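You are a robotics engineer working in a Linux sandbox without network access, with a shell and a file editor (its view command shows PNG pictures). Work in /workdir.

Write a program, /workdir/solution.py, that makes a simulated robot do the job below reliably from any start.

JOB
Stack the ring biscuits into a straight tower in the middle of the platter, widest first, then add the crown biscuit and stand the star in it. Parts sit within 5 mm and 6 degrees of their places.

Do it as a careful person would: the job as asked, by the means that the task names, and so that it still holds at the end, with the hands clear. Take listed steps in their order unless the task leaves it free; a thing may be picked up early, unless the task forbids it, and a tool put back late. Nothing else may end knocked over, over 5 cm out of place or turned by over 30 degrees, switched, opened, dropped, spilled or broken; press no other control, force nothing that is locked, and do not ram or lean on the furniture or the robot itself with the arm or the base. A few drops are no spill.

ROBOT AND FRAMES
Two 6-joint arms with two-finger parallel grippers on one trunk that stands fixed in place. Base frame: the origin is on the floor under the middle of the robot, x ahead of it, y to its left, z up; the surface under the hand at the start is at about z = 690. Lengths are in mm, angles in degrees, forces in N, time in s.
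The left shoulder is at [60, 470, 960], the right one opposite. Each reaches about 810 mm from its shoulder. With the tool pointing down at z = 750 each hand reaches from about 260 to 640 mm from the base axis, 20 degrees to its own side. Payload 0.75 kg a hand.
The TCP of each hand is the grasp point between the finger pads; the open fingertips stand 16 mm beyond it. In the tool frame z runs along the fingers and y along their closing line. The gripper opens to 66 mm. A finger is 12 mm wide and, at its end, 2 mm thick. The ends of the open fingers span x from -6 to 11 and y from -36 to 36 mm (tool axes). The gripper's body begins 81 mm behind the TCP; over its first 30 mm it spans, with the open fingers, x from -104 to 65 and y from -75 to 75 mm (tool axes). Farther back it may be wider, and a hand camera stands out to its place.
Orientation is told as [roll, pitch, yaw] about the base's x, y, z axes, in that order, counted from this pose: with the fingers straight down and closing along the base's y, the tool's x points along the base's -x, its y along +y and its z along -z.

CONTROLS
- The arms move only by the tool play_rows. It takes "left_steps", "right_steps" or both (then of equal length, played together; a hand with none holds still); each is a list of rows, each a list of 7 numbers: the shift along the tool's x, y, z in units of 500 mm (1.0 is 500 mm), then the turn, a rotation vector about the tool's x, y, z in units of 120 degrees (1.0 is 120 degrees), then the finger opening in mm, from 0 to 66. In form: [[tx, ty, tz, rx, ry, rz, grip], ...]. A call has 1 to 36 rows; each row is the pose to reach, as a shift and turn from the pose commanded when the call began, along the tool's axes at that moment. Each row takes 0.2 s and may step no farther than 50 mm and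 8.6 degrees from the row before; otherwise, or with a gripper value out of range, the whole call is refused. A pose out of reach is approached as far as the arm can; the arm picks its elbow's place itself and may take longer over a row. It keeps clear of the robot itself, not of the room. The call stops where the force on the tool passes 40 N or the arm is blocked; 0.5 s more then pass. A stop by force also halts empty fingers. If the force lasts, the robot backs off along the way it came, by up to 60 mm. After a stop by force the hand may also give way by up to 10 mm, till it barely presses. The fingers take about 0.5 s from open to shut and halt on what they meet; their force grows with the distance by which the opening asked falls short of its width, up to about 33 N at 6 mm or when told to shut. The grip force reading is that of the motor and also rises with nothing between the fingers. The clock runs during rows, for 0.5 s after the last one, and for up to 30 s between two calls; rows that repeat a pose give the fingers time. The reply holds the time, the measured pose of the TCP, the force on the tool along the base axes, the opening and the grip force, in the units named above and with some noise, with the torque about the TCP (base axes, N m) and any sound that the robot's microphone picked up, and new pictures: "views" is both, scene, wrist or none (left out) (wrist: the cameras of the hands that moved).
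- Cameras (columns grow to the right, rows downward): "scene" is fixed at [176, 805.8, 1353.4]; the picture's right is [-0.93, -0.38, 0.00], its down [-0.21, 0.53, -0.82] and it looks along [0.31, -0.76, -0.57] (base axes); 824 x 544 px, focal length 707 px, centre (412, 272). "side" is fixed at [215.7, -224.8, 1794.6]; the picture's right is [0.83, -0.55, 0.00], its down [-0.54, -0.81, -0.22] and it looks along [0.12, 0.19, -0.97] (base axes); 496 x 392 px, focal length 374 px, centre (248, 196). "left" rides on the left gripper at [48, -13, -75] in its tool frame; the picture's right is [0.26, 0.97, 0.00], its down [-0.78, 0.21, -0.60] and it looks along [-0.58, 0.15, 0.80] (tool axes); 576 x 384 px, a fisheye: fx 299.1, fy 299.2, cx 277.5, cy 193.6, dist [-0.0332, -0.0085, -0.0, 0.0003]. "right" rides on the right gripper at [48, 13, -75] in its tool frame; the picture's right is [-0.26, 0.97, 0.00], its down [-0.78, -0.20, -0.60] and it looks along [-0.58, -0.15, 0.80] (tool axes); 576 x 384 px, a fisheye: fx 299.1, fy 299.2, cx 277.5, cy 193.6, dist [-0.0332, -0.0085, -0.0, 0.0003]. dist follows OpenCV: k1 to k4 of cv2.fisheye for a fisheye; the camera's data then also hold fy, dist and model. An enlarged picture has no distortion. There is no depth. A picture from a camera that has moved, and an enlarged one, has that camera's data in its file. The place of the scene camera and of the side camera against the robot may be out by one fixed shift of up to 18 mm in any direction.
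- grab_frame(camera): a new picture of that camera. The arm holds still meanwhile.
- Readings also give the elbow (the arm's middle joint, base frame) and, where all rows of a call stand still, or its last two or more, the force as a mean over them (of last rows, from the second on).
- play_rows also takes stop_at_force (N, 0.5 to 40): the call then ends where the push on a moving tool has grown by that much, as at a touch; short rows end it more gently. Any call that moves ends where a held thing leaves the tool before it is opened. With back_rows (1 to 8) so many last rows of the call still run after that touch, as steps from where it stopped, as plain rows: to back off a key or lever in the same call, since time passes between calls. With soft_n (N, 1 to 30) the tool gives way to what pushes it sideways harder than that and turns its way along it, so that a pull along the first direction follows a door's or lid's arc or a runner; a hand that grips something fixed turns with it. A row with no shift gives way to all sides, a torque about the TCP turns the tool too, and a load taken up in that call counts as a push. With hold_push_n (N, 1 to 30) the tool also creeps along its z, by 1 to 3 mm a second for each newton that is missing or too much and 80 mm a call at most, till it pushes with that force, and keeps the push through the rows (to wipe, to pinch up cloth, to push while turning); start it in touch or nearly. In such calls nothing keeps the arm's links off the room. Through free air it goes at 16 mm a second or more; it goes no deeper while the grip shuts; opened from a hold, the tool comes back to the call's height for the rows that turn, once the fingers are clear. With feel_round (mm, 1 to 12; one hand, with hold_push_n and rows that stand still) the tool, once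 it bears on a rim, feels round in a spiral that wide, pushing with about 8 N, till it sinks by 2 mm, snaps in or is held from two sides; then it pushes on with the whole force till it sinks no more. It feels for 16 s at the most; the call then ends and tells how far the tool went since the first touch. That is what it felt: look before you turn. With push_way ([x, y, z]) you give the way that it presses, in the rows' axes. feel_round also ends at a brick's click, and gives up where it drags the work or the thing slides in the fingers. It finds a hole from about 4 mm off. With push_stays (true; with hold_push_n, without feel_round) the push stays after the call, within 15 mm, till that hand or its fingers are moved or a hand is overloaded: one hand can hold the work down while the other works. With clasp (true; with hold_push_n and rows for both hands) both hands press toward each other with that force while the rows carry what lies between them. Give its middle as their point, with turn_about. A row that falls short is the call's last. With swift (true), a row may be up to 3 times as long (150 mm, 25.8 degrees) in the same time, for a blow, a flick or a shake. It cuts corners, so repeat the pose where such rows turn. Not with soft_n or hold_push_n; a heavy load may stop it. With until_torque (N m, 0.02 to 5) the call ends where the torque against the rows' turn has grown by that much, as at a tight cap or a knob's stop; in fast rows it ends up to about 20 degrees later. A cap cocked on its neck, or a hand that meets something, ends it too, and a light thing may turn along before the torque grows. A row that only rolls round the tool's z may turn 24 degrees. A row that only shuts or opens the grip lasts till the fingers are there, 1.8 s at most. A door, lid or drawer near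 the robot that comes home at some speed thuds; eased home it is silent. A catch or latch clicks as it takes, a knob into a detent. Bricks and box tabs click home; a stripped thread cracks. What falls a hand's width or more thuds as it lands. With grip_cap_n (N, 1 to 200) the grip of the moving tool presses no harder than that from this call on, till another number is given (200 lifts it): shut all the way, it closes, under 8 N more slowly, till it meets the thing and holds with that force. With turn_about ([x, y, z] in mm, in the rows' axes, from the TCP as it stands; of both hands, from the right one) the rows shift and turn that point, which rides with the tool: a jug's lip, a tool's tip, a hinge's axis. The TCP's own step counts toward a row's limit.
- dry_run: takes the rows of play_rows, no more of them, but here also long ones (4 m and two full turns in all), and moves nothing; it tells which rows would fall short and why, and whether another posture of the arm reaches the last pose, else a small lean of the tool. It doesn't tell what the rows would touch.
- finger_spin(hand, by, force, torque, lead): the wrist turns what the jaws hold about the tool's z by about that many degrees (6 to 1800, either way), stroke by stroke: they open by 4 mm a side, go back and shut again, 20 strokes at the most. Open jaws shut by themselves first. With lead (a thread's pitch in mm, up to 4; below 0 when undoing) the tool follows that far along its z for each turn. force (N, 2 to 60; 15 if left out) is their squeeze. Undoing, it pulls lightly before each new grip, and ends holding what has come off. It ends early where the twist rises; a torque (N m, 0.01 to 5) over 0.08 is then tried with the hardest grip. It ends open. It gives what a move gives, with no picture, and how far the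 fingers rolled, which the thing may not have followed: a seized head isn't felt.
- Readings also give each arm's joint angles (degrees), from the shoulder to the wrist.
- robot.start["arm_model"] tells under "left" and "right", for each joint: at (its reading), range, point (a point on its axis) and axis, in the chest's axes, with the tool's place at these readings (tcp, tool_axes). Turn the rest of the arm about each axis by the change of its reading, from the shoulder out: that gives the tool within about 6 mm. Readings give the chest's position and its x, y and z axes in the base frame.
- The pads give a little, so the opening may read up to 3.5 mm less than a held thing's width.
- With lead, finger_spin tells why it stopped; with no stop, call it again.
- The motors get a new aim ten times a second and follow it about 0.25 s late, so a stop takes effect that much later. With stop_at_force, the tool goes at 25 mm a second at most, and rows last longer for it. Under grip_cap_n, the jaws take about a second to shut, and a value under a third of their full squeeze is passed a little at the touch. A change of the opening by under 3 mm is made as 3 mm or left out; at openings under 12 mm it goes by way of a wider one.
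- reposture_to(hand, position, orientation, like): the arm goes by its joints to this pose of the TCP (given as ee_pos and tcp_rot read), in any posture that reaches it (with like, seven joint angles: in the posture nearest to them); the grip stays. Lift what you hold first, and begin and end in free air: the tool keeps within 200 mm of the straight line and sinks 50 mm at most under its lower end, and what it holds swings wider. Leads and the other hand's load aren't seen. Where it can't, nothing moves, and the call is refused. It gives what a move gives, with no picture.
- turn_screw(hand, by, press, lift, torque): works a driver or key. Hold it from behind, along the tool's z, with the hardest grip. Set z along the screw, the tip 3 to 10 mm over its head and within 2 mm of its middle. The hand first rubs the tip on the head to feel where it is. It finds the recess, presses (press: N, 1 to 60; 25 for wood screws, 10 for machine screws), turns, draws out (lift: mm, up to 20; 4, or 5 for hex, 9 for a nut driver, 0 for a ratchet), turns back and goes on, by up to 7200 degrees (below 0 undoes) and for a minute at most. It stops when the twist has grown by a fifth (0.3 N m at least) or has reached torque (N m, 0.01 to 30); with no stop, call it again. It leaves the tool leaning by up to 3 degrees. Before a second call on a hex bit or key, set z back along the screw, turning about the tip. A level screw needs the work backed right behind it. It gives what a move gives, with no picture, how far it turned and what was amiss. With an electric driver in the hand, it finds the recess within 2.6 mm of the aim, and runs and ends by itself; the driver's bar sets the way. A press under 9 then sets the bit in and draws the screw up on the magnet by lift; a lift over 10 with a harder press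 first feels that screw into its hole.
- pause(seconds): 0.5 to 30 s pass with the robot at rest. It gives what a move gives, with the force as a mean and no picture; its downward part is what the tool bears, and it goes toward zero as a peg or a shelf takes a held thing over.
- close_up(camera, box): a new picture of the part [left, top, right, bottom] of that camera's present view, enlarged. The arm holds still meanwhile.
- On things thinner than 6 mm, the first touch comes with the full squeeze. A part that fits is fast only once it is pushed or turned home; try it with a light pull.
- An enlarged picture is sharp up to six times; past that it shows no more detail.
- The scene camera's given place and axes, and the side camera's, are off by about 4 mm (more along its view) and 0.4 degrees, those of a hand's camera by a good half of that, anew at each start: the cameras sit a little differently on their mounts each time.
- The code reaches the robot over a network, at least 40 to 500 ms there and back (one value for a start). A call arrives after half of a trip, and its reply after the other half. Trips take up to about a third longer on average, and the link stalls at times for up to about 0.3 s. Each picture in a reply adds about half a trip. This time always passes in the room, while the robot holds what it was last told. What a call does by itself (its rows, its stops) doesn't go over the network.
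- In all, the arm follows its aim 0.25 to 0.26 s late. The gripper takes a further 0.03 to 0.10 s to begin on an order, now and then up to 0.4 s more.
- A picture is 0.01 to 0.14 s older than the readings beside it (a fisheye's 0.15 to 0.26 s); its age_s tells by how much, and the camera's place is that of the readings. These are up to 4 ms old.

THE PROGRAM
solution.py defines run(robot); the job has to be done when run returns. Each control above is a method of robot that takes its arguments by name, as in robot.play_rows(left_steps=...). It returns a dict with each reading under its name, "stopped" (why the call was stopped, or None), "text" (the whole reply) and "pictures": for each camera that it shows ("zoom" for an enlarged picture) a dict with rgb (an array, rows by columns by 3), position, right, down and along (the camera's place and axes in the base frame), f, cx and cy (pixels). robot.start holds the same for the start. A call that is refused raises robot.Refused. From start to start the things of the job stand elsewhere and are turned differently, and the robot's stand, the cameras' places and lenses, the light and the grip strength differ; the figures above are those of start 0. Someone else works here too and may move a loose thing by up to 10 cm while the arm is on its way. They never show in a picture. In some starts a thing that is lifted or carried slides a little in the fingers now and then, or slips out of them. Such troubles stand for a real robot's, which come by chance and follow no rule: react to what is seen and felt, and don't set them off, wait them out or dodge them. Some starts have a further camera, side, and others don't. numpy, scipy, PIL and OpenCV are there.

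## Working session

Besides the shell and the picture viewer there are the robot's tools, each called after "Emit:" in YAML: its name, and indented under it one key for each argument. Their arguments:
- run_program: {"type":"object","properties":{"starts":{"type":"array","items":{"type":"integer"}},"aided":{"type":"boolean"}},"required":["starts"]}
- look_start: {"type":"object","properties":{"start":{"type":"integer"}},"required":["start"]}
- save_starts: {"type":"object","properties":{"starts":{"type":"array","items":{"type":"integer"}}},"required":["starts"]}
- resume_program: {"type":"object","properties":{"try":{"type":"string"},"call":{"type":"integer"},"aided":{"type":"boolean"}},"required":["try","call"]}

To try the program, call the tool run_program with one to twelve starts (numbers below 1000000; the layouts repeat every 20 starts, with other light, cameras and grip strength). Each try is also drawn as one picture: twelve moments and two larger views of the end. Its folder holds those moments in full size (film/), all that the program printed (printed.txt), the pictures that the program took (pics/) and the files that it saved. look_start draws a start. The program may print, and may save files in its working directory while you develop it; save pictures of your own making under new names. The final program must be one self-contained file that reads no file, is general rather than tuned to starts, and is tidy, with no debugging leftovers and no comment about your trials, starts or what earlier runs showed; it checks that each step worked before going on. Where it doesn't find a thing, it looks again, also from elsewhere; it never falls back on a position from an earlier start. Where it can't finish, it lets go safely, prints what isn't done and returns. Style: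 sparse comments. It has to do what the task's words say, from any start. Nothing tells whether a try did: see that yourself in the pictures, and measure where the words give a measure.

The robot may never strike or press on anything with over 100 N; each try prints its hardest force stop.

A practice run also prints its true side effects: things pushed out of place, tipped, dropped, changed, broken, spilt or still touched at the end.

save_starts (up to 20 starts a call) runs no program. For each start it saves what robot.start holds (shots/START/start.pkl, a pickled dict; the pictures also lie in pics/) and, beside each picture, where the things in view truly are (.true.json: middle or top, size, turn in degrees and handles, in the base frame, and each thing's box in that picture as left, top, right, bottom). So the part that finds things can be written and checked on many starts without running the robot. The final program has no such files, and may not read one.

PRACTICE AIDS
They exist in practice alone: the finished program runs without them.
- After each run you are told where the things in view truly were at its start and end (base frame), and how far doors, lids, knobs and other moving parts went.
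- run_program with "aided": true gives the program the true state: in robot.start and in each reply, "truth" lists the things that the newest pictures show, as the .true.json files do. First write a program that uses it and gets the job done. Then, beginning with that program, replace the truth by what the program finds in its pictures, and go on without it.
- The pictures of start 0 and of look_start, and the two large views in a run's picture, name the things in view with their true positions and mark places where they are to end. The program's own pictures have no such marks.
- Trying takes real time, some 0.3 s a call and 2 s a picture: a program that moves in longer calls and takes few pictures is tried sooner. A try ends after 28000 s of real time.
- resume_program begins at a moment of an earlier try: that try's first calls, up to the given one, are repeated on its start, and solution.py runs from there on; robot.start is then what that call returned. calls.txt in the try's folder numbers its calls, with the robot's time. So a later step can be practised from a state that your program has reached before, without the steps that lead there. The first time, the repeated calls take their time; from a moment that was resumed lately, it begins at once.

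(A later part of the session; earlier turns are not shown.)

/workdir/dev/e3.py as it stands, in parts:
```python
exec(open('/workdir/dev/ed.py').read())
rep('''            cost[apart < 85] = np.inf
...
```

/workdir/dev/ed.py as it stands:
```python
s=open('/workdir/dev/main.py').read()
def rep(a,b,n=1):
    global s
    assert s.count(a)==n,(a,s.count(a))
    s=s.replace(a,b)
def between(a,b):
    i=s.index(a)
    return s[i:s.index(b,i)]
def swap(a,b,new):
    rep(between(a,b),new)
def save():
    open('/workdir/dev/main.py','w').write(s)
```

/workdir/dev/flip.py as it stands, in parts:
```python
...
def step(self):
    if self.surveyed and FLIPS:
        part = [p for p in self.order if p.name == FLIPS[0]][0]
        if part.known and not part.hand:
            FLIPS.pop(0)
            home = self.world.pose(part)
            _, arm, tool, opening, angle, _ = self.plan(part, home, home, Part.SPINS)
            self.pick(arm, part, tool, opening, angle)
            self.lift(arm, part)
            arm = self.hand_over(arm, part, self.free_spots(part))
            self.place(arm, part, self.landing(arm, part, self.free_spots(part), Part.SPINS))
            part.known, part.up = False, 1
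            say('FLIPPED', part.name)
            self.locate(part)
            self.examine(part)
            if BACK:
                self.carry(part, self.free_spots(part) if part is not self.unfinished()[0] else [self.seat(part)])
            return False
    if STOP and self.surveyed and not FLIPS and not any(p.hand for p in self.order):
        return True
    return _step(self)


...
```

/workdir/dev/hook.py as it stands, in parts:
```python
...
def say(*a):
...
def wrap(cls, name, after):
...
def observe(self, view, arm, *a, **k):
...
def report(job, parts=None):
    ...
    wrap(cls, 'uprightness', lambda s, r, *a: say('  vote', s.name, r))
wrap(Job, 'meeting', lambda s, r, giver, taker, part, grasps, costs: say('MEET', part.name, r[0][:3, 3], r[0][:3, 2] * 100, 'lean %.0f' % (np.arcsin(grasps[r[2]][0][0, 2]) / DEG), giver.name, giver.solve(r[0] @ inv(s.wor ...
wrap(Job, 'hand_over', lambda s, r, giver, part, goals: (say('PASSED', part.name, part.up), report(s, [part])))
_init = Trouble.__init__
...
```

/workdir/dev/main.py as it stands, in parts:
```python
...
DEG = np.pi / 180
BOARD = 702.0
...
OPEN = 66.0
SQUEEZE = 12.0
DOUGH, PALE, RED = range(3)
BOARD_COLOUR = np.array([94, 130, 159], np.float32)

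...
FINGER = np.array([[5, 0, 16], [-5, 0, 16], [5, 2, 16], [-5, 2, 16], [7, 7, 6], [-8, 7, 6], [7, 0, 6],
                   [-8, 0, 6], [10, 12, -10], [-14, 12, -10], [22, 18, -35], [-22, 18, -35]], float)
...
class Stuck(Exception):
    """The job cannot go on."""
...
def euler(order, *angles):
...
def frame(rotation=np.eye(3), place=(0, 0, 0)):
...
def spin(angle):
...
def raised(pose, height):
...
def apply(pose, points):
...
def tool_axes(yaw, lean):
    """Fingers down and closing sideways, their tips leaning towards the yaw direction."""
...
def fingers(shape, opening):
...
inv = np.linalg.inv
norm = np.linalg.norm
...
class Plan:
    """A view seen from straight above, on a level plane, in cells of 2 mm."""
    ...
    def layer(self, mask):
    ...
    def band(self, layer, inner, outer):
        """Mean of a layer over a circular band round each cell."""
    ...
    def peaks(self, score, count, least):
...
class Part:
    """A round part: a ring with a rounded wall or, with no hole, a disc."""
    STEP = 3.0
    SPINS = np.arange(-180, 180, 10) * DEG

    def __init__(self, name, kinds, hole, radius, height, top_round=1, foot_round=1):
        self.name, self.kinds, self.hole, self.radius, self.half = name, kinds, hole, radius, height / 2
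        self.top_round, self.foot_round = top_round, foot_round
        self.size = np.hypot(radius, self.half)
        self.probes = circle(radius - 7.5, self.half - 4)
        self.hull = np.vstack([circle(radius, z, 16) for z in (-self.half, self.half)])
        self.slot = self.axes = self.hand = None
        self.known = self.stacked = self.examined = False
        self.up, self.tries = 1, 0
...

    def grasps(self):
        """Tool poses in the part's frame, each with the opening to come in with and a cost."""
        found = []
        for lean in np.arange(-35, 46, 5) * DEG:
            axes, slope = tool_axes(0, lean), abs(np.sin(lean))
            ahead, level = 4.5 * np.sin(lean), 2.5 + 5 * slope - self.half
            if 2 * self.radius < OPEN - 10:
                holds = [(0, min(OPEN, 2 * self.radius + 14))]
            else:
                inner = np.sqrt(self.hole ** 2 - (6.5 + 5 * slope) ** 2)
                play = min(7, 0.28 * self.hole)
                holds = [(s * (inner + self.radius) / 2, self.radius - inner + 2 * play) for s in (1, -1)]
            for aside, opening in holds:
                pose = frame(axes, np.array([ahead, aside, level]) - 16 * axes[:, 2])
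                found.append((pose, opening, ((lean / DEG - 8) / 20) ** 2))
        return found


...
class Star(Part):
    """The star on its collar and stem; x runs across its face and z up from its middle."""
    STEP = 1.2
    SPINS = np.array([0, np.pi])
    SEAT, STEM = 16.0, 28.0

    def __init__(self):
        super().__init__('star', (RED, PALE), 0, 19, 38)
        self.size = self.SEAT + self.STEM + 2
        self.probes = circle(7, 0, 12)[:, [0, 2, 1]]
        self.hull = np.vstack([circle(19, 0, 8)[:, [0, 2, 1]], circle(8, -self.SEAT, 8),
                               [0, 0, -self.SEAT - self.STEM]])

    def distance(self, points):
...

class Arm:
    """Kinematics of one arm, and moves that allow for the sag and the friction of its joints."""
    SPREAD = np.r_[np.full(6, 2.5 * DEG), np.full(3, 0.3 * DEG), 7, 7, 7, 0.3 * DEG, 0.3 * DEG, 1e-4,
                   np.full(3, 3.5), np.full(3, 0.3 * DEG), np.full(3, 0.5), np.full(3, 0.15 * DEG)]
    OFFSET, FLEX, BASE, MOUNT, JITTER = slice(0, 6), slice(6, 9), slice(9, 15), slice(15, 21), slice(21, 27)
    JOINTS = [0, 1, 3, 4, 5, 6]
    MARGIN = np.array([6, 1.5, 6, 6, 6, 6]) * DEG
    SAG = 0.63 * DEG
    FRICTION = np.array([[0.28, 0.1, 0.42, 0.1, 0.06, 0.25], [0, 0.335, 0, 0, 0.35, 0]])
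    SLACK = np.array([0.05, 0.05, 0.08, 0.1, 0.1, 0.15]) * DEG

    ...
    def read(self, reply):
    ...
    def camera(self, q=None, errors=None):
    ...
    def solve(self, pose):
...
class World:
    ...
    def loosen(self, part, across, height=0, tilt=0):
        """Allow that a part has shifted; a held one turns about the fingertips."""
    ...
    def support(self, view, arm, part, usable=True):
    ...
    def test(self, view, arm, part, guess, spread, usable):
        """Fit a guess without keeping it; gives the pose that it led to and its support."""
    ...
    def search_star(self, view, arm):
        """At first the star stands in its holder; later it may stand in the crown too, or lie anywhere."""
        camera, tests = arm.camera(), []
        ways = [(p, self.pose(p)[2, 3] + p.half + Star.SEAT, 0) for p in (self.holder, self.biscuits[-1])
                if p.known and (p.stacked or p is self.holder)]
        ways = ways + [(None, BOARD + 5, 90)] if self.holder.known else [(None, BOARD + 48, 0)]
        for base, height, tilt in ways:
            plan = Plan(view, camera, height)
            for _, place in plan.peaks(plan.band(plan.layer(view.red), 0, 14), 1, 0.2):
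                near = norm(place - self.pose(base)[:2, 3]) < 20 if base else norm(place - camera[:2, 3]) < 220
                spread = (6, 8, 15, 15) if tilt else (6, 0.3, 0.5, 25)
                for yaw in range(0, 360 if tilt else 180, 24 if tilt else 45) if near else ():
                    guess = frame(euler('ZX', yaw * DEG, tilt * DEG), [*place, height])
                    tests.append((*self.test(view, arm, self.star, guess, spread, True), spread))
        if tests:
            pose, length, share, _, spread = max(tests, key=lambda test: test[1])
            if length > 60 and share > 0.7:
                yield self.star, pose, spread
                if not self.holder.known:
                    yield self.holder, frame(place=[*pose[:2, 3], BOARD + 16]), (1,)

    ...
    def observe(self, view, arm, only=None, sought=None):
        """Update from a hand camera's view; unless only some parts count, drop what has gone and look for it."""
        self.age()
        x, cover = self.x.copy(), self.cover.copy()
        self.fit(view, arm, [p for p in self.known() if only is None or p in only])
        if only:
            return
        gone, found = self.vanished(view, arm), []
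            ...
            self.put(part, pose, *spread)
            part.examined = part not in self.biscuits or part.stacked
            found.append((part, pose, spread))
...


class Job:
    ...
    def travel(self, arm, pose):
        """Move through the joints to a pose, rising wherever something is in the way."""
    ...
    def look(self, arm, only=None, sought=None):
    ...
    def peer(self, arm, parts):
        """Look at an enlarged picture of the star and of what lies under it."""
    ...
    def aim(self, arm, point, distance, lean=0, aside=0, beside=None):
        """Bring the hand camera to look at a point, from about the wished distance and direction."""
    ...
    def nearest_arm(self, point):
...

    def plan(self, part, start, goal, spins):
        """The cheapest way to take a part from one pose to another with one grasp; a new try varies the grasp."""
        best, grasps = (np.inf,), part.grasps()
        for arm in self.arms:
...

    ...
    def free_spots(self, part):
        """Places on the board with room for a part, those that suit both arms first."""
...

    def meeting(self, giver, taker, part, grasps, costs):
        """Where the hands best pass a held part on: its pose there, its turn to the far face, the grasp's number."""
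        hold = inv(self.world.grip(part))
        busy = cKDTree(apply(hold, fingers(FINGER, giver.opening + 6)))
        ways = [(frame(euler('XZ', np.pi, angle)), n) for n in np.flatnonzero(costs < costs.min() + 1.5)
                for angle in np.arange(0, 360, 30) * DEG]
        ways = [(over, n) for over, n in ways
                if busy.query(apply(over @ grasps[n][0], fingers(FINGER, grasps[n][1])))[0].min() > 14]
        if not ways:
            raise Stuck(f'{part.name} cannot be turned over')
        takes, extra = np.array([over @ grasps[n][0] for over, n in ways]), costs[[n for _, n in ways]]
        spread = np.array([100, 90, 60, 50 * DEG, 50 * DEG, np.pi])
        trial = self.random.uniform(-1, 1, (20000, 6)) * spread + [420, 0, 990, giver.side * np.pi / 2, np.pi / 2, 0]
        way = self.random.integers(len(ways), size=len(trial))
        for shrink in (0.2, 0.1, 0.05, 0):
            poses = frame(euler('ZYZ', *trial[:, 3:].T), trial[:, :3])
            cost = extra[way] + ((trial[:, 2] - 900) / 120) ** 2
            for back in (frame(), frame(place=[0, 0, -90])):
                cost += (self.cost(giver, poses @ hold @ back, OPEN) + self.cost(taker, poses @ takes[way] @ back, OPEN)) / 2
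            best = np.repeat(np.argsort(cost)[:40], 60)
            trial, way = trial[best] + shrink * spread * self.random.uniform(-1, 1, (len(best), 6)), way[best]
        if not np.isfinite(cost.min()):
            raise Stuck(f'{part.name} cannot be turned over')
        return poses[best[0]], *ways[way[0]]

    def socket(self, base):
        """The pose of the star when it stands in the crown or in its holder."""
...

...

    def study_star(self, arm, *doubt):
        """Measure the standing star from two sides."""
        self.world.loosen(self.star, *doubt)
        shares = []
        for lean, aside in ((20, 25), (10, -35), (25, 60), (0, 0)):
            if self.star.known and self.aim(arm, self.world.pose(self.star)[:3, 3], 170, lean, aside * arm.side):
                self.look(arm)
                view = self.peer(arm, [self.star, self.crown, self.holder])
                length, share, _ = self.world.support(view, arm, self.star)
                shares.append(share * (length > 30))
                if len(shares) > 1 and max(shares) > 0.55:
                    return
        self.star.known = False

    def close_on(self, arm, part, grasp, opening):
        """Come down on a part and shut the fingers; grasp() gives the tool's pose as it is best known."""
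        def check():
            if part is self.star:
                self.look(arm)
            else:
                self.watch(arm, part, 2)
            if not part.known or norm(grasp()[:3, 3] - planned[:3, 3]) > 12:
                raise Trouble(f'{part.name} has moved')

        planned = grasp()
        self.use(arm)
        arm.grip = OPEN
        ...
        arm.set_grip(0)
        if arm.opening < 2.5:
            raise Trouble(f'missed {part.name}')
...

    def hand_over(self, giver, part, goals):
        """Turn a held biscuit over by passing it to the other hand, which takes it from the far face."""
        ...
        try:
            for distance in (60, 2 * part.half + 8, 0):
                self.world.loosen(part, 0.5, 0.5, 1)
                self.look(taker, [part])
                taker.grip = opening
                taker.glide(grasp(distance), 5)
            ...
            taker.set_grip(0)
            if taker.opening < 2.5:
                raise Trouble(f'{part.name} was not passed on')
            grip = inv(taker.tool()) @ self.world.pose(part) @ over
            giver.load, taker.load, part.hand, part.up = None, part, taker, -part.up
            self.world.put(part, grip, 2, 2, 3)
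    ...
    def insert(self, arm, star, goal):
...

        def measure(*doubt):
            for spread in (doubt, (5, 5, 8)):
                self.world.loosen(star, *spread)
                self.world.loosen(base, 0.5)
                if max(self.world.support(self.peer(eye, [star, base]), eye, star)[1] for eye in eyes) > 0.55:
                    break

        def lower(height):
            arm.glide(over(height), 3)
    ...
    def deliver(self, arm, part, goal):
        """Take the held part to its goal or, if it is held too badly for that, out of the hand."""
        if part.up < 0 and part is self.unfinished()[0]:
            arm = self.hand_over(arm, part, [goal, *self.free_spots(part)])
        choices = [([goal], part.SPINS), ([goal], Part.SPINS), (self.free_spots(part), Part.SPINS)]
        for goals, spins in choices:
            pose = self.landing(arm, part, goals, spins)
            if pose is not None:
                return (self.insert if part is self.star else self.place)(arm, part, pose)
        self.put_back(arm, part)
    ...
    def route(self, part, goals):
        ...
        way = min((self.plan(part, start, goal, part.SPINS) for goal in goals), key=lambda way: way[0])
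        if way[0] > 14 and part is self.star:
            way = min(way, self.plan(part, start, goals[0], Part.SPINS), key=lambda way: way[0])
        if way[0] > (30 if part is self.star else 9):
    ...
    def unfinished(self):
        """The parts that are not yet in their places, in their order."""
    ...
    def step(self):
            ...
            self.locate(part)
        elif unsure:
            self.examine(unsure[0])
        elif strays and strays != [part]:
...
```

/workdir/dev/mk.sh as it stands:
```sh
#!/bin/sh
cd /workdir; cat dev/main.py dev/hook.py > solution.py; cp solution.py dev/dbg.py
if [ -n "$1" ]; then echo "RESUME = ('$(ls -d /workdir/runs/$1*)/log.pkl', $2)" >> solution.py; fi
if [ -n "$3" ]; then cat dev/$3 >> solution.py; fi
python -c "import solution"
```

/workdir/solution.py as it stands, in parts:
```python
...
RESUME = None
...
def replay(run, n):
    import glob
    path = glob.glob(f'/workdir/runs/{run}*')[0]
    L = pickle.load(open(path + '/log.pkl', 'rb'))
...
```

View /workdir/dev/m.png

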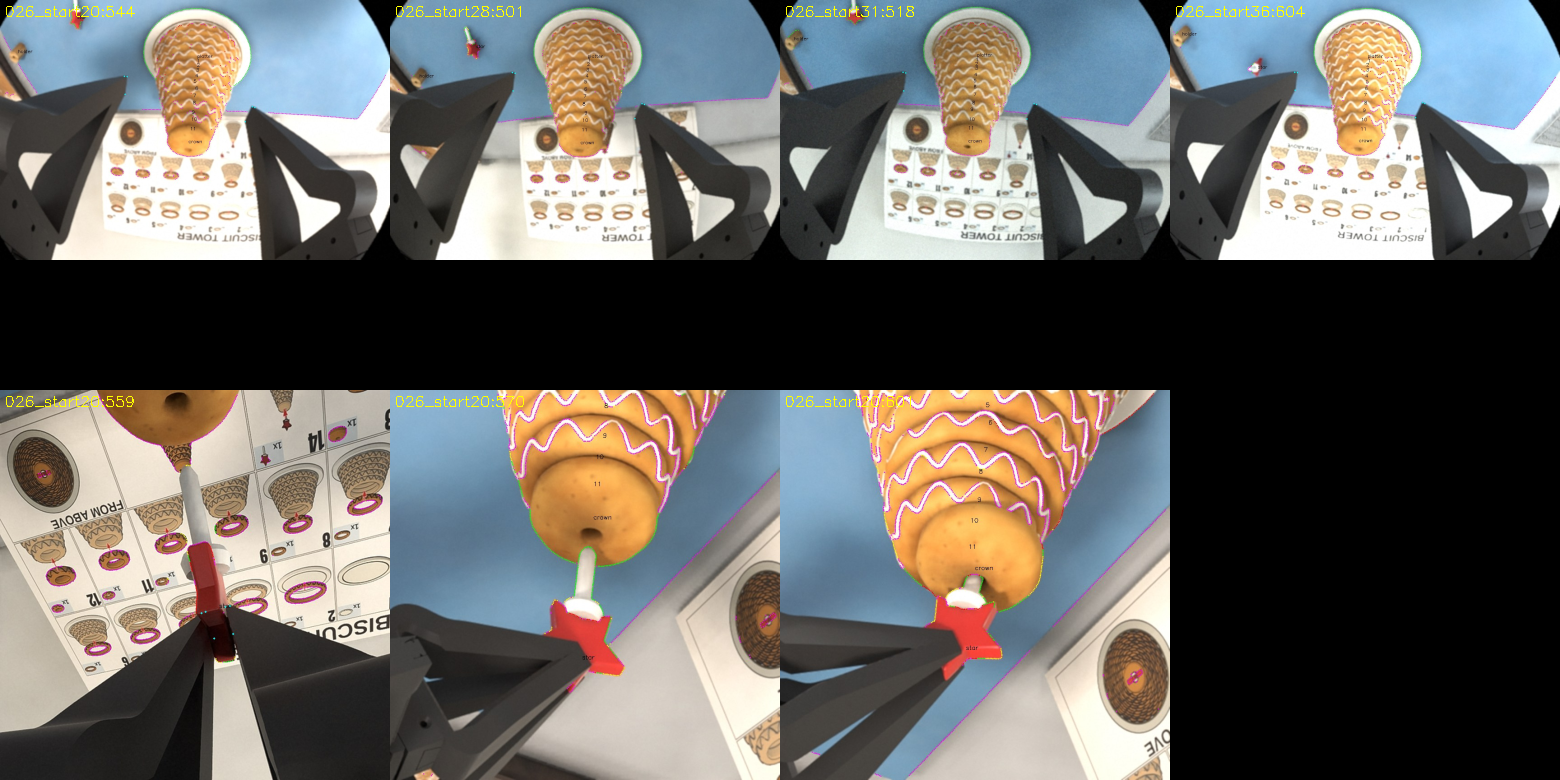

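```bash
cd /workdir/dev; python - <<'EOF'
exec(open('/workdir/dev/ed.py').read())
rep("SQUEEZE = 12.0\n","SQUEEZE = 12.0\nEMPTY = 1.5\n")
rep("arm.opening < 2.5","arm.opening < EMPTY",2)
rep("taker.opening < 2.5","taker.opening < EMPTY")
swap('''    def grasps(self):
        """By its faces or''','\n\nclass Arm:','''    def grasps(self):
        """By its faces."""
        leans = np.arange(0, 71, 10) * DEG
        return [(frame(axes, -10 * axes[:, 2]), 30, ((lean / DEG - 30) / 22) ** 2)
                for lean, axes in zip(leans, tool_axes(0, leans))]

    def stem_grasps(self):
        ways = [tool_axes(yaw * DEG, sign * lean * DEG) for yaw in (0, 90) for sign in (1, -1) for lean in range(85, 150, 10)]
        return [(frame(axes, [0, 0, -self.SEAT - 15] - 12 * axes[:, 2]), 24, 0) for axes in ways]
''')
rep("""    SPINS = np.arange(-180, 180, 10) * DEG
""","""    SPINS = np.arange(-180, 180, 10) * DEG
    PASSES = frame(euler('XZ', np.pi, SPINS[::3]))
""")
rep("""    SEAT, STEM = 16.0, 28.0
""","""    PASSES = spin(SPINS)
    SEAT, STEM = 16.0, 28.0
    RESTS = ((5.5, euler('X', 98 * DEG)), (15, euler('Y', 72 * DEG)), (15, euler('Y', 144 * DEG)))
""")
swap("""        camera, tests = arm.camera(), []
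        ways = [(p, self""","""        if tests:
            pose, length""","""        camera, tests = arm.camera(), []
        ways = [(p, self.pose(p)[2, 3] + p.half + Star.SEAT, None) for p in (self.holder, self.biscuits[-1])
                if p.known and (p.stacked or p is self.holder)]
        ways += [(None, BOARD + height, axes) for height, axes in Star.RESTS] if self.holder.known else [(None, BOARD + 48, None)]
        for base, height, lying in ways:
            plan = Plan(view, camera, height)
            for _, place in plan.peaks(plan.band(plan.layer(view.red), 0, 14), 1, 0.2):
                near = norm(place - self.pose(base)[:2, 3]) < 20 if base else norm(place - camera[:2, 3]) < 220
                if lying is None:
                    guesses, spread = euler('Z', np.arange(0, 180, 45) * DEG), (6, 0.3, 0.5, 25)
                else:
                    guesses, spread = euler('Z', np.arange(0, 360, 24) * DEG) @ lying, (6, 8, 8, 15)
                for guess in frame(guesses, [*place, height]) if near else ():
                    tests.append((*self.test(view, arm, self.star, guess, spread, True), spread))
""")
rep("part.examined = part not in self.biscuits or part.stacked","part.examined = part.stacked or part in (self.platter, self.holder)")
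swap("    def meeting(self","    def socket(self",'''    def meeting(self, giver, taker, part, grasps, costs):
        """How the hands best pass a part on: the giver's pose, the part's turn to the taker and the grasp's number."""
        grip = self.world.grip(part)
        busy = cKDTree(fingers(FINGER, giver.opening + 6))
        ways = [(over, n, grip @ over @ grasps[n][0]) for over in part.PASSES for n in np.flatnonzero(costs < costs.min() + 1.5)]
        ways = [(over, n, take) for over, n, take in ways
                if take[2, 2] < -0.25 and busy.query(apply(take, fingers(FINGER, grasps[n][1])))[0].min() > 14]
        if not ways:
            raise Stuck(f'{part.name} cannot be passed on')
        overs, numbers, takes = map(np.array, zip(*ways))
        spread = np.array([100, 90, 60, 70 * DEG, 70 * DEG, np.pi])
        trial = self.random.uniform(-1, 1, (20000, 6)) * spread + [420, 0, 990, -giver.side * np.pi / 2, np.pi / 2, 0]
        way = self.random.integers(len(ways), size=len(trial))
        for shrink in (0.2, 0.1, 0.05, 0):
            poses = frame(euler('ZYZ', *trial[:, 3:].T), trial[:, :3])
            cost = costs[numbers[way]] + ((trial[:, 2] - 900) / 120) ** 2
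            for back in (frame(), frame(place=[0, 0, -90])):
                cost += (self.cost(giver, poses @ back, OPEN) + self.cost(taker, poses @ takes[way] @ back, OPEN)) / 2
            best = np.repeat(np.argsort(cost)[:40], 60)
            trial, way = trial[best] + shrink * spread * self.random.uniform(-1, 1, (len(best), 6)), way[best]
        if not np.isfinite(cost.min()):
            raise Stuck(f'{part.name} cannot be passed on')
        return poses[best[0]], overs[way[0]], numbers[way[0]]

''')
rep("def plan(self, part, start, goal, spins):","def plan(self, part, start, goal, spins, grasps=None):")
rep("best, grasps = (np.inf,), part.grasps()","best, grasps = (np.inf,), grasps or part.grasps()")
swap("    def study_star(self","    def close_on(self",'''    def study_star(self, arm, *doubt):
        """Measure the star from two sides; one that has been out of sight is first sought anew from close by."""
        star, shares = self.star, []
        self.world.loosen(star, *doubt)
        for lean, aside in ((20, 25), (10, -35), (25, 60), (0, 0)):
            if star.known and self.aim(arm, self.world.pose(star)[:3, 3], 170, lean, aside * arm.side):
                self.look(arm, None if star.examined else [self.platter])
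                view = self.peer(arm, [star, self.crown, self.holder])
                if not star.examined and min(shares, default=0) < 0.65:
                    star.known, shares = False, []
                    self.world.observe(view, arm)
                length, share, _ = self.world.support(view, arm, star)
                shares.append(share * (length > 30))
                if len(shares) > 1 and (max(shares) > 0.55 if star.examined else min(shares) > 0.65):
                    star.examined = True
                    return
        star.known = False

    def measure(self, eyes, parts, *doubt):
        """Measure the held star with one or both hand cameras; it may have slid farther than expected."""
        for spread in (doubt, (5, 5, 12)):
            self.world.loosen(self.star, *spread)
            if max(self.world.support(self.peer(eye, parts), eye, self.star)[1] for eye in eyes) > 0.55:
                break

''')
swap("    def hand_over(self","        try:\n            for distance in",'''    def hand_over(self, giver, part, choices):
        """Let the other hand take an overturned biscuit from its far face, or the star by its faces."""
        def grasp(distance):
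            return self.world.pose(part) @ over @ raised(tool, distance)

        taker, grasps = self.arms[giver is self.arms[0]], part.grasps()
        stands = [(*self.stands(taker, part, goal, grasps, spins), goal) for goals, spins in choices for goal in goals]
        costs, angles, spot = min(stands, key=lambda stand: max(stand[0].min(), 10))
        if part is self.star:
            self.measure([giver], [part], 1.5, 1.5, 8)
        pose, over, n = self.meeting(giver, taker, part, grasps, costs)
        tool, opening, _ = grasps[n]
        self.travel(giver, pose)
        taker.grip, taker.taken = OPEN, spot @ spin(angles[n]) @ tool
        self.travel(taker, grasp(100))
''')
rep("""            for distance in (60, 2 * part.half + 8, 0):
                self.world.loosen(part, 0.5, 0.5, 1)
                self.look(taker, [part])
""","""            for distance in (65, 2 * part.half + 6, 0):
                self.world.loosen(part, 0.7, 0.7, 1)
                self.look(taker, [part])
                if part is self.star:
                    self.measure([taker, giver], [part], 0.7, 0.7, 2)
""")
rep("part.hand, part.up = None, part, taker, -part.up","part.hand, part.up = None, part, taker, part.up * over[2, 2]")
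swap("""        def measure(*doubt):
            for spread""","        def lower(","""        def measure(*doubt):
            self.world.loosen(base, 0.5)
            self.measure(eyes, [star, base], *doubt)

""")
swap("        if part.up < 0 and part is self.unf","        for goals, spins in choices:\n            pose","""        choices = [([goal], part.SPINS), ([goal], Part.SPINS), (self.free_spots(part), Part.SPINS)]
        by_stem = part is self.star and inv(self.world.grip(part))[2] @ [0, 0, 12, 1] < -Star.SEAT
        if by_stem or part.up < 0 and part is self.unfinished()[0]:
            arm = self.hand_over(arm, part, choices)
""")
rep("""        if way[0] > 14 and part is self.star:
""","""        if way[0] > 7 and part is self.star and start[2, 2] < 0.8:
            by_stem = self.plan(part, start, start, part.SPINS, part.stem_grasps())
            return (*by_stem[:5], goals[0]) if by_stem[0] < 3 * way[0] else way
        if way[0] > 14 and part is self.star:
""")
rep("""        elif unsure:
""","""        elif self.star in unsure:
            self.study_star(self.nearest_arm(self.world.pose(self.star)[:3, 3]), 3, 3, 5)
        elif unsure:
""")
save()
s=open('hook.py').read()
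a=s.index("wrap(Job, 'meeting'");b=s.index("wrap(Job, 'hand_over'")
s=s[:a]+"wrap(Job, 'meeting', lambda s, r, giver, taker, part, grasps, costs: say('MEET', part.name, r[0][:3, 3], r[0][:3, 2] * 100, 'lean %.0f' % (np.arcsin(grasps[r[2]][0][0, 2]) / DEG), giver.name, giver.solve(r[0]) / DEG, taker.solve(r[0] @ s.world.grip(part) @ r[1] @ grasps[r[2]][0]) / DEG))\nwrap(Job, 'study_star', lambda s, r, *a: (say('STUDIED', s.star.known, s.world.pose(s.star)[2, :3] * 100), report(s, [s.star])))\n"+s[b:]
open('hook.py','w').write(s)
s=open('flip.py').read().replace("self.hand_over(arm, part, self.free_spots(part))","self.hand_over(arm, part, [(self.free_spots(part), Part.SPINS)])")
open('flip.py','w').write(s)
EOF
cd ..; sh dev/mk.sh 026_start20 535; for s in 20 23 25 28 31 36; do sed -n '/DROPPED star/,$p' runs/026_start$s/dbg.txt | grep -m1 look | cut -c1-30; done
```

```text
[535  1108s]   look right cam 
[415   784s]   look right cam 
[463   914s]   look right cam 
[490  1132s]   look right cam 
[509  1136s]   look right cam 
[557  1171s]   look right cam 
```

Emit:
resume_program:
  try: "026_start20"
  call: 535
  aided: true

```text
start 20: the program ran to its end; ended at 1253 s after 70 calls; force stops 0; side effects: none; picture: runs/027_start20/film.png
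truly, at the start (base frame, mm): ring biscuit middle [559.0, 180.0, 708.0], turned -90.0 degrees; ring biscuit middle [414.0, -210.0, 708.0], turned -50.0 degrees; ring biscuit middle [574.0, -200.0, 708.0], turned -10.0 degrees; ring biscuit middle [424.0, 325.0, 708.0], turned 30.0 degrees; ring biscuit middle [569.0, -345.0, 708.0], turned 70.0 degrees; ring biscuit middle [599.0, 357.0, 708.0], turned 105.0 degrees; ring biscuit middle [409.0, 185.0, 708.0], turned 150.0 degrees; ring biscuit middle [354.0, -45.0, 708.0], turned -170.0 degrees; ring biscuit middle [359.0, 70.0, 708.0], turned -130.0 degrees; ring biscuit middle [349.0, -320.0, 708.0], turned -90.0 degrees; ring biscuit middle [324.0, 260.0, 708.0], turned -50.0 degrees; crown biscuit middle [324.0, -135.0, 711.0], turned -90.0 degrees; sugar star middle [429.0, -380.0, 737.0], turned -90.0 degrees; long blue board middle [459.0, -10.0, 712.0], turned -90.0 degrees; cake platter middle [509.0, -10.0, 708.0], turned -90.0 degrees; tower leaflet middle [769.0, -37.0, 823.0], turned -90.0 degrees
truly, at the end (base frame, mm): ring biscuit middle [509.0, -10.0, 720.0], turned -72.0 degrees; ring biscuit middle [509.0, -9.0, 733.0], turned 31.0 degrees; ring biscuit middle [509.0, -11.0, 746.0], turned 29.0 degrees; ring biscuit middle [508.0, -10.0, 759.0], turned -80.0 degrees; ring biscuit middle [508.0, -11.0, 772.0], turned 71.0 degrees; ring biscuit middle [509.0, -8.0, 785.0], turned 27.0 degrees; ring biscuit middle [509.0, -10.0, 798.0], turned -153.0 degrees; ring biscuit middle [508.0, -9.0, 811.0], turned -168.0 degrees; ring biscuit middle [509.0, -9.0, 824.0], turned -49.0 degrees; ring biscuit middle [507.0, -9.0, 837.0], turned 7.0 degrees; ring biscuit middle [508.0, -9.0, 850.0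], turned 40.0 degrees; crown biscuit middle [509.0, -11.0, 865.0], turned 111.0 degrees; sugar star middle [509.0, -11.0, 878.0], turned 89.0 degrees; floured tray middle [566.0, -675.0, 707.0], turned -90.0 degrees
[605  1252s] END cpu 11
```

```bash
cd /workdir; cat > dev/mkr.sh <<'EOF'
#!/bin/sh
# mkr.sh RUN:CALL ... : a build that resumes whichever of these moments it is started from
cd /workdir; sh dev/mk.sh
python - "$@" >> solution.py <<'PY'
import sys,glob,pickle
T={}
for a in sys.argv[1:]:
    run,n=a.split(':');p=glob.glob(f'/workdir/runs/{run}*')[0]+'/log.pkl'
    t=[float(l.split()[1]) for l in open(p.replace('log.pkl','calls.txt')) if l.split()[0]==n][0]
    T[t]=(p,int(n))
print('_run = run\ndef run(robot):\n    global RESUME\n    T = %r\n    RESUME = T[min(T, key=lambda t: abs(t - robot.start["time"]))]\n    _run(robot)'%T)
PY
python -c "import solution"
EOF
grep -E "PLAN|PICKED|TROUBLE|grip|star known|PLACED|MEET|PASSED|STUD|\+ \['star" runs/027_start20/dbg.txt | cut -c1-170; sh dev/mkr.sh 026_start23:415 026_start25:463 026_start28:490 026_start31:509 026_start36:557
```

```text
[538  1112s]   look right cam [ 0.   0.   0.2 -0.1 -0.  -0. ] + ['star'] - [] [] 1.8s
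[541  1118s]   look right cam [ 0.  0. -0.  0. -0.  0.] + ['star'] - [] [] 3.1s
[544  1125s] STUDIED True [-95.7   3.4  28.8]
[544  1125s]     star known [ 399.7 -194.8  717.7] tilt 73.2 ('true', [394.0, -188.0, 714.0], 72, [687.0, 740.0])
[553  1148s] PLAN star 2.3 right lean 50 aside -0 open 30 spin 0 to [504.5 -16.7 889.8]
[561  1167s]   grip right 0 6.5 26.3
[562  1172s] PICKED star
[562  1172s]     star known [ 399.  -195.4  767.9] tilt 72.5 ('true', [393.0, -188.0, 764.0], 72, [737.0, 791.0])
[588  1212s]   grip right 18 17.7 0.1
[595  1224s] STUDIED True [  0.7  -1.6 100. ]
[595  1224s]     star known [502.8 -17.8 889.9] tilt 1.0 ('true', [509.0, -11.0, 878.0], 0, [846.0, 909.0])
[595  1224s] PLACED star
[595  1224s]     star known [502.8 -17.8 889.9] tilt 1.0 ('true', [509.0, -11.0, 878.0], 0, [846.0, 909.0])
[605  1252s]     star known [502.8 -18.  890. ] tilt 0.8 ('true', [509.0, -11.0, 878.0], 0, [846.0, 909.0])
```

Emit:
resume_program:
  try: "026_start31"
  call: 509
  aided: true

```text
start 31: the program ran to its end; ended at 1221 s after 34 calls; force stops 0; side effects: none; picture: runs/028_start31/film.png
truly, at the start (base frame, mm): ring biscuit middle [509.0, 280.0, 708.0], turned -90.0 degrees; ring biscuit middle [364.0, -110.0, 708.0], turned -50.0 degrees; ring biscuit middle [524.0, -100.0, 708.0], turned -10.0 degrees; ring biscuit middle [374.0, 425.0, 708.0], turned 30.0 degrees; ring biscuit middle [519.0, -245.0, 708.0], turned 70.0 degrees; ring biscuit middle [606.0, 438.0, 707.0], turned -177.0 degrees; ring biscuit middle [359.0, 285.0, 708.0], turned 150.0 degrees; ring biscuit middle [304.0, 55.0, 708.0], turned -170.0 degrees; ring biscuit middle [309.0, 170.0, 708.0], turned -130.0 degrees; ring biscuit middle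 [299.0, -220.0, 708.0], turned -90.0 degrees; ring biscuit middle [274.0, 360.0, 708.0], turned -50.0 degrees; crown biscuit middle [274.0, -35.0, 711.0], turned -90.0 degrees; sugar star middle [379.0, -280.0, 737.0], turned -90.0 degrees; long blue board middle [409.0, 90.0, 712.0], turned -90.0 degrees; cake platter middle [459.0, 90.0, 708.0], turned -90.0 degrees
truly, at the end (base frame, mm): ring biscuit middle [460.0, 89.0, 720.0], turned -111.0 degrees; ring biscuit middle [459.0, 89.0, 733.0], turned -130.0 degrees; ring biscuit middle [458.0, 89.0, 746.0], turned -39.0 degrees; ring biscuit middle [460.0, 89.0, 759.0], turned -31.0 degrees; ring biscuit middle [460.0, 89.0, 772.0], turned 178.0 degrees; ring biscuit middle [459.0, 90.0, 785.0], turned 123.0 degrees; ring biscuit middle [460.0, 90.0, 798.0], turned 167.0 degrees; ring biscuit middle [461.0, 90.0, 811.0], turned -146.0 degrees; ring biscuit middle [459.0, 89.0, 824.0], turned -103.0 degrees; ring biscuit middle [461.0, 87.0, 837.0], turned 38.0 degrees; ring biscuit middle [460.0, 88.0, 850.0], turned -159.0 degrees; crown biscuit middle [457.0, 90.0, 865.0], turned 22.0 degrees; sugar star middle [362.0, -102.0, 710.0], turned 76.0 degrees; floured tray middle [514.0, -562.0, 707.0], turned -93.0 degrees
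Stopped: star cannot be passed on. Not in place: star
[543  1221s] END cpu 7
```

Emit:
resume_program:
  try: "026_start36"
  call: 557
  aided: true

```text
start 36: the program ran to its end; ended at 1693 s after 282 calls; force stops 0; side effects: none; picture: runs/029_start36/film.png
truly, at the start (base frame, mm): ring biscuit middle [609.0, 230.0, 708.0], turned -90.0 degrees; ring biscuit middle [464.0, -160.0, 708.0], turned -50.0 degrees; ring biscuit middle [624.0, -150.0, 708.0], turned -10.0 degrees; ring biscuit middle [474.0, 375.0, 708.0], turned 30.0 degrees; ring biscuit middle [619.0, -295.0, 708.0], turned 70.0 degrees; ring biscuit middle [641.0, 398.0, 708.0], turned -171.0 degrees; ring biscuit middle [459.0, 235.0, 708.0], turned 150.0 degrees; ring biscuit middle [404.0, 5.0, 708.0], turned -170.0 degrees; ring biscuit middle [409.0, 120.0, 708.0], turned -130.0 degrees; ring biscuit middle [399.0, -270.0, 708.0], turned -90.0 degrees; ring biscuit middle [374.0, 310.0, 708.0], turned -50.0 degrees; crown biscuit middle [374.0, -85.0, 711.0], turned -90.0 degrees; sugar star middle [479.0, -330.0, 737.0], turned -90.0 degrees; long blue board middle [509.0, 40.0, 712.0], turned -90.0 degrees; cake platter middle [559.0, 40.0, 708.0], turned -90.0 degrees
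truly, at the end (base frame, mm): ring biscuit middle [558.0, 40.0, 720.0], turned -69.0 degrees; ring biscuit middle [559.0, 39.0, 733.0], turned -129.0 degrees; ring biscuit middle [560.0, 40.0, 746.0], turned 38.0 degrees; ring biscuit middle [559.0, 39.0, 759.0], turned 68.0 degrees; ring biscuit middle [558.0, 40.0, 772.0], turned 151.0 degrees; ring biscuit middle [559.0, 40.0, 785.0], turned 120.0 degrees; ring biscuit middle [558.0, 40.0, 798.0], turned -160.0 degrees; ring biscuit middle [558.0, 41.0, 811.0], turned 172.0 degrees; ring biscuit middle [558.0, 40.0, 824.0], turned -89.0 degrees; ring biscuit middle [560.0, 39.0, 837.0], turned 32.0 degrees; ring biscuit middle [559.0, 39.0, 850.0], turned 31.0 degrees; crown biscuit middle [559.0, 38.0, 865.0], turned -18.0 degrees; sugar star middle [574.0, -155.0, 727.0], turned 163.0 degrees; floured tray middle [608.0, -612.0, 707.0], turned -90.0 degrees
Stopped: too many tries. Not in place: star
[839  1693s] END cpu 126
```

Emit:
resume_program:
  try: "026_start28"
  call: 490
  aided: true

```text
start 28: the program ran to its end; ended at 1290 s after 71 calls; force stops 0; side effects: none; picture: runs/030_start28/film.png
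truly, at the start (base frame, mm): ring biscuit middle [609.0, 180.0, 708.0], turned -90.0 degrees; ring biscuit middle [464.0, -210.0, 708.0], turned -50.0 degrees; ring biscuit middle [624.0, -200.0, 708.0], turned -10.0 degrees; ring biscuit middle [474.0, 325.0, 708.0], turned 30.0 degrees; ring biscuit middle [619.0, -345.0, 708.0], turned 70.0 degrees; ring biscuit middle [664.0, 368.0, 708.0], turned -176.0 degrees; ring biscuit middle [459.0, 185.0, 708.0], turned 150.0 degrees; ring biscuit middle [404.0, -45.0, 708.0], turned -170.0 degrees; ring biscuit middle [409.0, 70.0, 708.0], turned -130.0 degrees; ring biscuit middle [399.0, -320.0, 708.0], turned -90.0 degrees; ring biscuit middle [374.0, 260.0, 708.0], turned -50.0 degrees; crown biscuit middle [374.0, -135.0, 711.0], turned -90.0 degrees; sugar star middle [479.0, -380.0, 737.0], turned -90.0 degrees; long blue board middle [509.0, -10.0, 712.0], turned -90.0 degrees; cake platter middle [559.0, -10.0, 708.0], turned -90.0 degrees
truly, at the end (base frame, mm): ring biscuit middle [557.0, -10.0, 720.0], turned -60.0 degrees; ring biscuit middle [558.0, -11.0, 733.0], turned -109.0 degrees; ring biscuit middle [559.0, -11.0, 746.0], turned 39.0 degrees; ring biscuit middle [558.0, -10.0, 759.0], turned 98.0 degrees; ring biscuit middle [558.0, -12.0, 772.0], turned 137.0 degrees; ring biscuit middle [560.0, -10.0, 785.0], turned 107.0 degrees; ring biscuit middle [559.0, -12.0, 798.0], turned -133.0 degrees; ring biscuit middle [560.0, -11.0, 811.0], turned -122.0 degrees; ring biscuit middle [560.0, -9.0, 824.0], turned -97.0 degrees; ring biscuit middle [559.0, -9.0, 837.0], turned 40.0 degrees; ring biscuit middle [559.0, -10.0, 850.0], turned -161.0 degrees; crown biscuit middle [560.0, -12.0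, 865.0], turned 136.0 degrees; sugar star middle [560.0, -13.0, 878.0], turned 88.0 degrees; floured tray middle [604.0, -667.0, 707.0], turned -92.0 degrees
[561  1290s] END cpu 13
```

```bash
cd /workdir; cat > dev/sd.sh <<'EOF'
#!/bin/sh
grep -E "PLAN|TROUBLE|grip|star known|star UNK|MEET|STUD|\+ \['star|${3:-xxxx}" /workdir/runs/$1*/dbg.txt | cut -c1-165 | head -${2:-14}
EOF
sh dev/sd.sh 028 22 peer; sh dev/sd.sh 029 18 peer; python dev/mm.py $(grep peer runs/028*/dbg.txt | head -4| awk -F'[][ ]+' '{print "028:"$2}') $(grep peer runs/029*/dbg.txt | head -4| awk -F'[][ ]+' '{print "029:"$2}')
```

```text
[512  1140s]   look right cam [-0.  -0.1  0.   0.   0.   0.1] + ['star'] - [] [] 2.1s
[515  1145s]   peer right [102.1  84.5  83.3] rel [ -89.4 -194.3 -158.2] [ 54.4 -16.1] yaw 74 true [([360.0, -104.0, 710.0], 98, 75.0), ([457.0, 90.0, 865.0], 180, 2
[515  1145s]   look right cam [ 0.  0.  0.  0. -0. -0.] + ['star'] - [] [] 3.2s
[518  1154s]   peer right [102.3  89.8  77.8] rel [ -89.5 -194.3 -158.5] [ 54.4 -16.3] yaw 74 true [([360.0, -104.0, 710.0], 98, 75.0), ([457.0, 90.0, 865.0], 180, 2
[518  1154s] STUDIED True [ -8.4  98.8 -13.3]
[518  1154s]     star known [ 366.5 -112.3  708.2] tilt 97.7 ('true', [360.0, -104.0, 710.0], 98, [696.0, 724.0])
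[527  1177s] PLAN star 1.0 right lean 0 aside -12 open 24 spin 180 to [455.7  82.8 892.4]
[536  1200s]   grip right 0 4.9 12.9
[537  1204s]     star known [ 364.7 -113.8  755.6] tilt 98.0 ('true', [359.0, -104.0, 757.0], 97, [743.0, 771.0])
[538  1204s]   peer right [30.9 74.9 88.9] rel [ -90.2 -195.4 -111.4] [ 54.6 -15.7] yaw -105 true [([359.0, -104.0, 757.0], 97, 76.0), ([457.0, 90.0, 865.0], 180, 22
[541  1213s]   grip right 16 15.7 0.0
[543  1221s]     star UNKNOWN [ 367.3 -110.5  711. ] tilt 97.2 ('true', [362.0, -102.0, 710.0], 98, [696.0, 724.0])
[562  1179s]   look right cam [-0.1 -0.  -0.1  0.1  0.   0. ] + ['star'] - [] [] 2.1s
[565  1186s]   peer right [61.2 83.  61.1] rel [  24.1 -194.6 -147.6] [32.4 -9.6] yaw 163 true [([574.0, -155.0, 727.0], 144, 163.0), ([559.0, 38.0, 865.0], 0, -18.0
[565  1186s] STUDIED False [-58.9   0.5 -80.8]
[565  1186s]     star UNKNOWN [ 584.1 -155.5  717.2] tilt 143.9 ('true', [574.0, -155.0, 727.0], 144, [691.0, 764.0])
[569  1193s]   look right cam [ 0.   0.1 -0.   0.  -0.   0. ] + ['star'] - [] [] 1.9s
[572  1199s]   peer right [62.  82.7 61.1] rel [  23.5 -194.2 -148.3] [32.3 -9.5] yaw 163 true [([574.0, -155.0, 727.0], 144, 163.0), ([559.0, 38.0, 865.0], 0, -18.0
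[572  1199s] STUDIED False [-58.8   0.2 -80.9]
[572  1199s]     star UNKNOWN [ 583.5 -155.1  716.6] tilt 144.0 ('true', [574.0, -155.0, 727.0], 144, [691.0, 764.0])
[576  1206s]   look right cam [ 0.  -0.1 -0.1 -0.  -0.  -0.1] + ['star'] - [] [] 1.8s
[579  1212s]   peer right [60.8 83.5 61.1] rel [  23.5 -194.7 -148.1] [32.3 -9.6] yaw 163 true [([574.0, -155.0, 727.0], 144, 163.0), ([559.0, 38.0, 865.0], 0, -18.0
[579  1212s] STUDIED False [-58.9   0.3 -80.8]
[579  1212s]     star UNKNOWN [ 583.5 -155.6  716.7] tilt 143.9 ('true', [574.0, -155.0, 727.0], 144, [691.0, 764.0])
[583  1219s]   look right cam [-0.  -0.1 -0.  -0.   0.  -0. ] + ['star'] - [] [] 2.1s
[586  1225s]   peer right [61.5 82.5 61.1] rel [  23.5 -194.7 -148. ] [32.4 -9.6] yaw 163 true [([574.0, -155.0, 727.0], 144, 163.0), ([559.0, 38.0, 865.0], 0, -18.0
[586  1225s] STUDIED False [-59.    0.4 -80.8]
[586  1225s]     star UNKNOWN [ 583.5 -155.6  716.8] tilt 143.9 ('true', [574.0, -155.0, 727.0], 144, [691.0, 764.0])
[590  1233s]   look right cam [-0.  -0.  -0.1 -0.  -0.  -0. ] + ['star'] - [] [] 1.9s
[593  1238s]   peer right [62.3 84.2 66.7] rel [  23.5 -194.7 -148.3] [32.3 -9.6] yaw 163 true [([574.0, -155.0, 727.0], 144, 163.0), ([559.0, 38.0, 865.0], 0, -18.0
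```

View /workdir/dev/m.png

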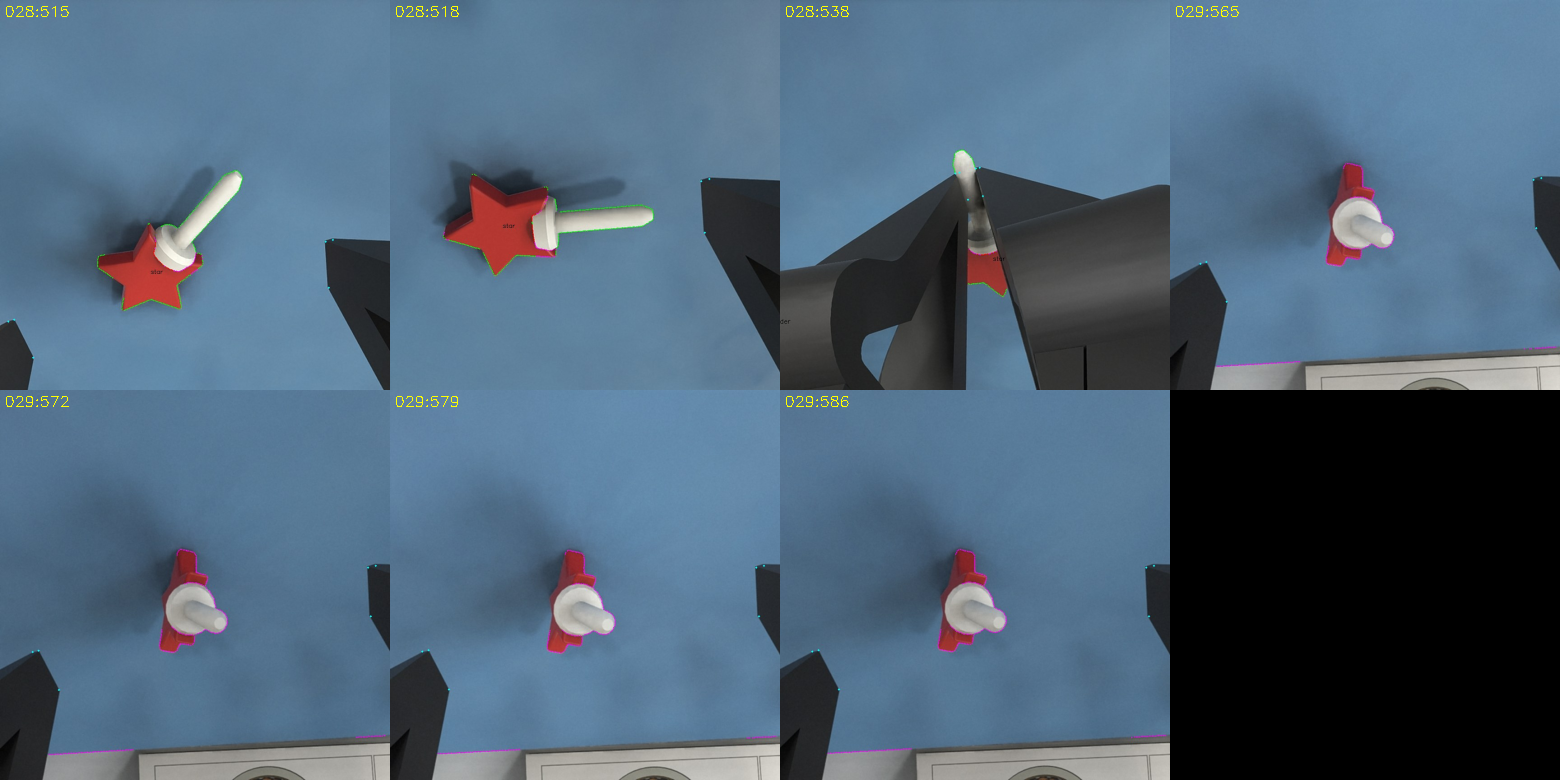

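```bash
cd /workdir; for s in 20 23 25 28 31 36; do echo == $s; sed -n '/DROPPED ring 9/,/DROPPED star/p' runs/026_start$s/dbg.txt | grep -E -A1 "EXAMINED|vote|PASSED" | grep -E "vote|EXAM|PASS|known" | sed 's/\(\.[0-9][0-9]\)[0-9]*/\1/' | awk '/vote/{printf "%s ", $NF; next} /known/{print "   ", $0; next}{printf "%s", $0}' | sed 's/  */ /g' | cut -c1-190; done
```

```text
== 20
[246 468s] EXAMINED ring 9 1-1.0 -1.0 [265 503s] EXAMINED ring 9 -1 [265 503s] ring 9 known [497.1 -8.5 821.1] tilt 0.9 ('true', [500.0, -2.0, 824.0], 0, [818.0, 831.0])
[292 570s] PASSED ring 9 1 [292 570s] ring 9 known [438.6 75.7 928.8] tilt 53.7 ('true', [447.0, 87.0, 933.0], 127, [890.0, 976.0])
1.0 1.0 [351 688s] EXAMINED ring 10 1 [351 688s] ring 10 known [ 362.8 -299.7 708.5] tilt 0.3 ('true', [368.0, -292.0, 708.0], 0, [702.0, 715.0])
-1.0 -0.85 [431 861s] EXAMINED crown -1 [431 861s] crown known [ 360.7 -197.1 712.3] tilt 0.2 ('true', [367.0, -189.0, 711.0], 180, [702.0, 720.0])
[464 952s] PASSED crown 1 [464 952s] crown known [327.3 -92.6 957.2] tilt 48.8 ('true', [336.0, -83.0, 959.0], 49, [930.0, 988.0])
== 23
[214 386s] EXAMINED ring 9 1[227 412s] EXAMINED ring 9 1-0.08 0.46 1.0 0.90 [253 464s] EXAMINED ring 9 1 [253 464s] ring 9 known [546.7 -4.5 824.1] tilt 1.2 ('true', [553.0, -3.0, 824.0], 0,
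0.89 0.89 [348 647s] EXAMINED crown 1 [348 647s] crown known [ 429.4 -166.9 711.9] tilt 0.4 ('true', [439.0, -166.0, 711.0], 0, [702.0, 720.0])
== 25
[256 458s] EXAMINED ring 9 10.22 1.0 0.00 [271 499s] EXAMINED ring 9 1 [271 499s] ring 9 known [406.7 41.4 823.4] tilt 1.1 ('true', [397.0, 40.0, 824.0], 0, [818.0, 831.0])
1.0 1.0 [337 645s] EXAMINED ring 11 1 [337 645s] ring 11 known [231.7 311.2 708.5] tilt 0.2 ('true', [224.0, 310.0, 708.0], 0, [702.0, 715.0])
-0.60 -0.85 -0.60 [386 741s] EXAMINED crown -1 [386 741s] crown known [399.6 -69.8 712.9] tilt 0.1 ('true', [389.0, -72.0, 711.0], 180, [702.0, 720.0])
[422 828s] PASSED crown 1 [422 828s] crown known [308.8 -47. 937.8] tilt 55.0 ('true', [298.0, -46.0, 941.0], 58, [913.0, 969.0])
== 28
[218 473s] EXAMINED ring 9 1-1.0 -0.08 -0.54 [239 516s] EXAMINED ring 9 -1 [239 516s] ring 9 known [548.3 -6.2 822.8] tilt 1.8 ('true', [551.0, -5.0, 824.0], 0, [818.0, 831.0])
[261 587s] PASSED ring 9 1 [261 587s] ring 9 known [ 327.7 -104.8 930.1] tilt 47.9 ('true', [333.0, -107.0, 933.0], 132, [897.0, 968.0])
-0.85 -0.60 -0.85 [390 881s] EXAMINED crown -1 [390 881s] crown known [ 467.8 -101.5 712.3] tilt 0.2 ('true', [472.0, -102.0, 711.0], 180, [702.0, 720.0])
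[421 974s] PASSED crown 1 [421 974s] crown known [413.1 -80.4 935.3] tilt 44.3 ('true', [416.0, -81.0, 937.0], 44, [912.0, 963.0])
== 31
1.0 1.0 [310 695s] EXAMINED ring 9 1 [310 695s] ring 9 known [443.5 83.5 824.5] tilt 5.5 ('true', [452.0, 92.0, 824.0], 0, [818.0, 831.0])
0.39 -0.85 0.14 -0.35 0.39 [407 921s] EXAMINED crown 1 [407 921s] crown known [365.3 43.1 719.9] tilt 1.6 ('true', [369.0, 50.0, 717.0], 159, [697.0, 737.0])
== 36
[249 481s] EXAMINED ring 9 1[265 520s] EXAMINED ring 9 1[281 558s] EXAMINED ring 9 1[297 596s] EXAMINED ring 9 11.0 1.0 [332 675s] EXAMINED ring 9 1 [332 675s] ring 9 known [549.2 42.3 822.6
1.0 1.0 [377 764s] EXAMINED ring 10 1 [377 764s] ring 10 known [ 402.3 -268.4 708.5] tilt 0.3 ('true', [400.0, -268.0, 708.0], 0, [702.0, 715.0])
-1.0 -0.85 [456 928s] EXAMINED crown -1 [456 928s] crown known [492.5 -45.4 715.2] tilt 2.6 ('true', [492.0, -43.0, 713.0], 174, [700.0, 725.0])
[487 1018s] PASSED crown 1 [487 1018s] crown known [335.1 -98.8 969.9] tilt 59.4 ('true', [334.0, -97.0, 975.0], 54, [943.0, 1007.0])
```

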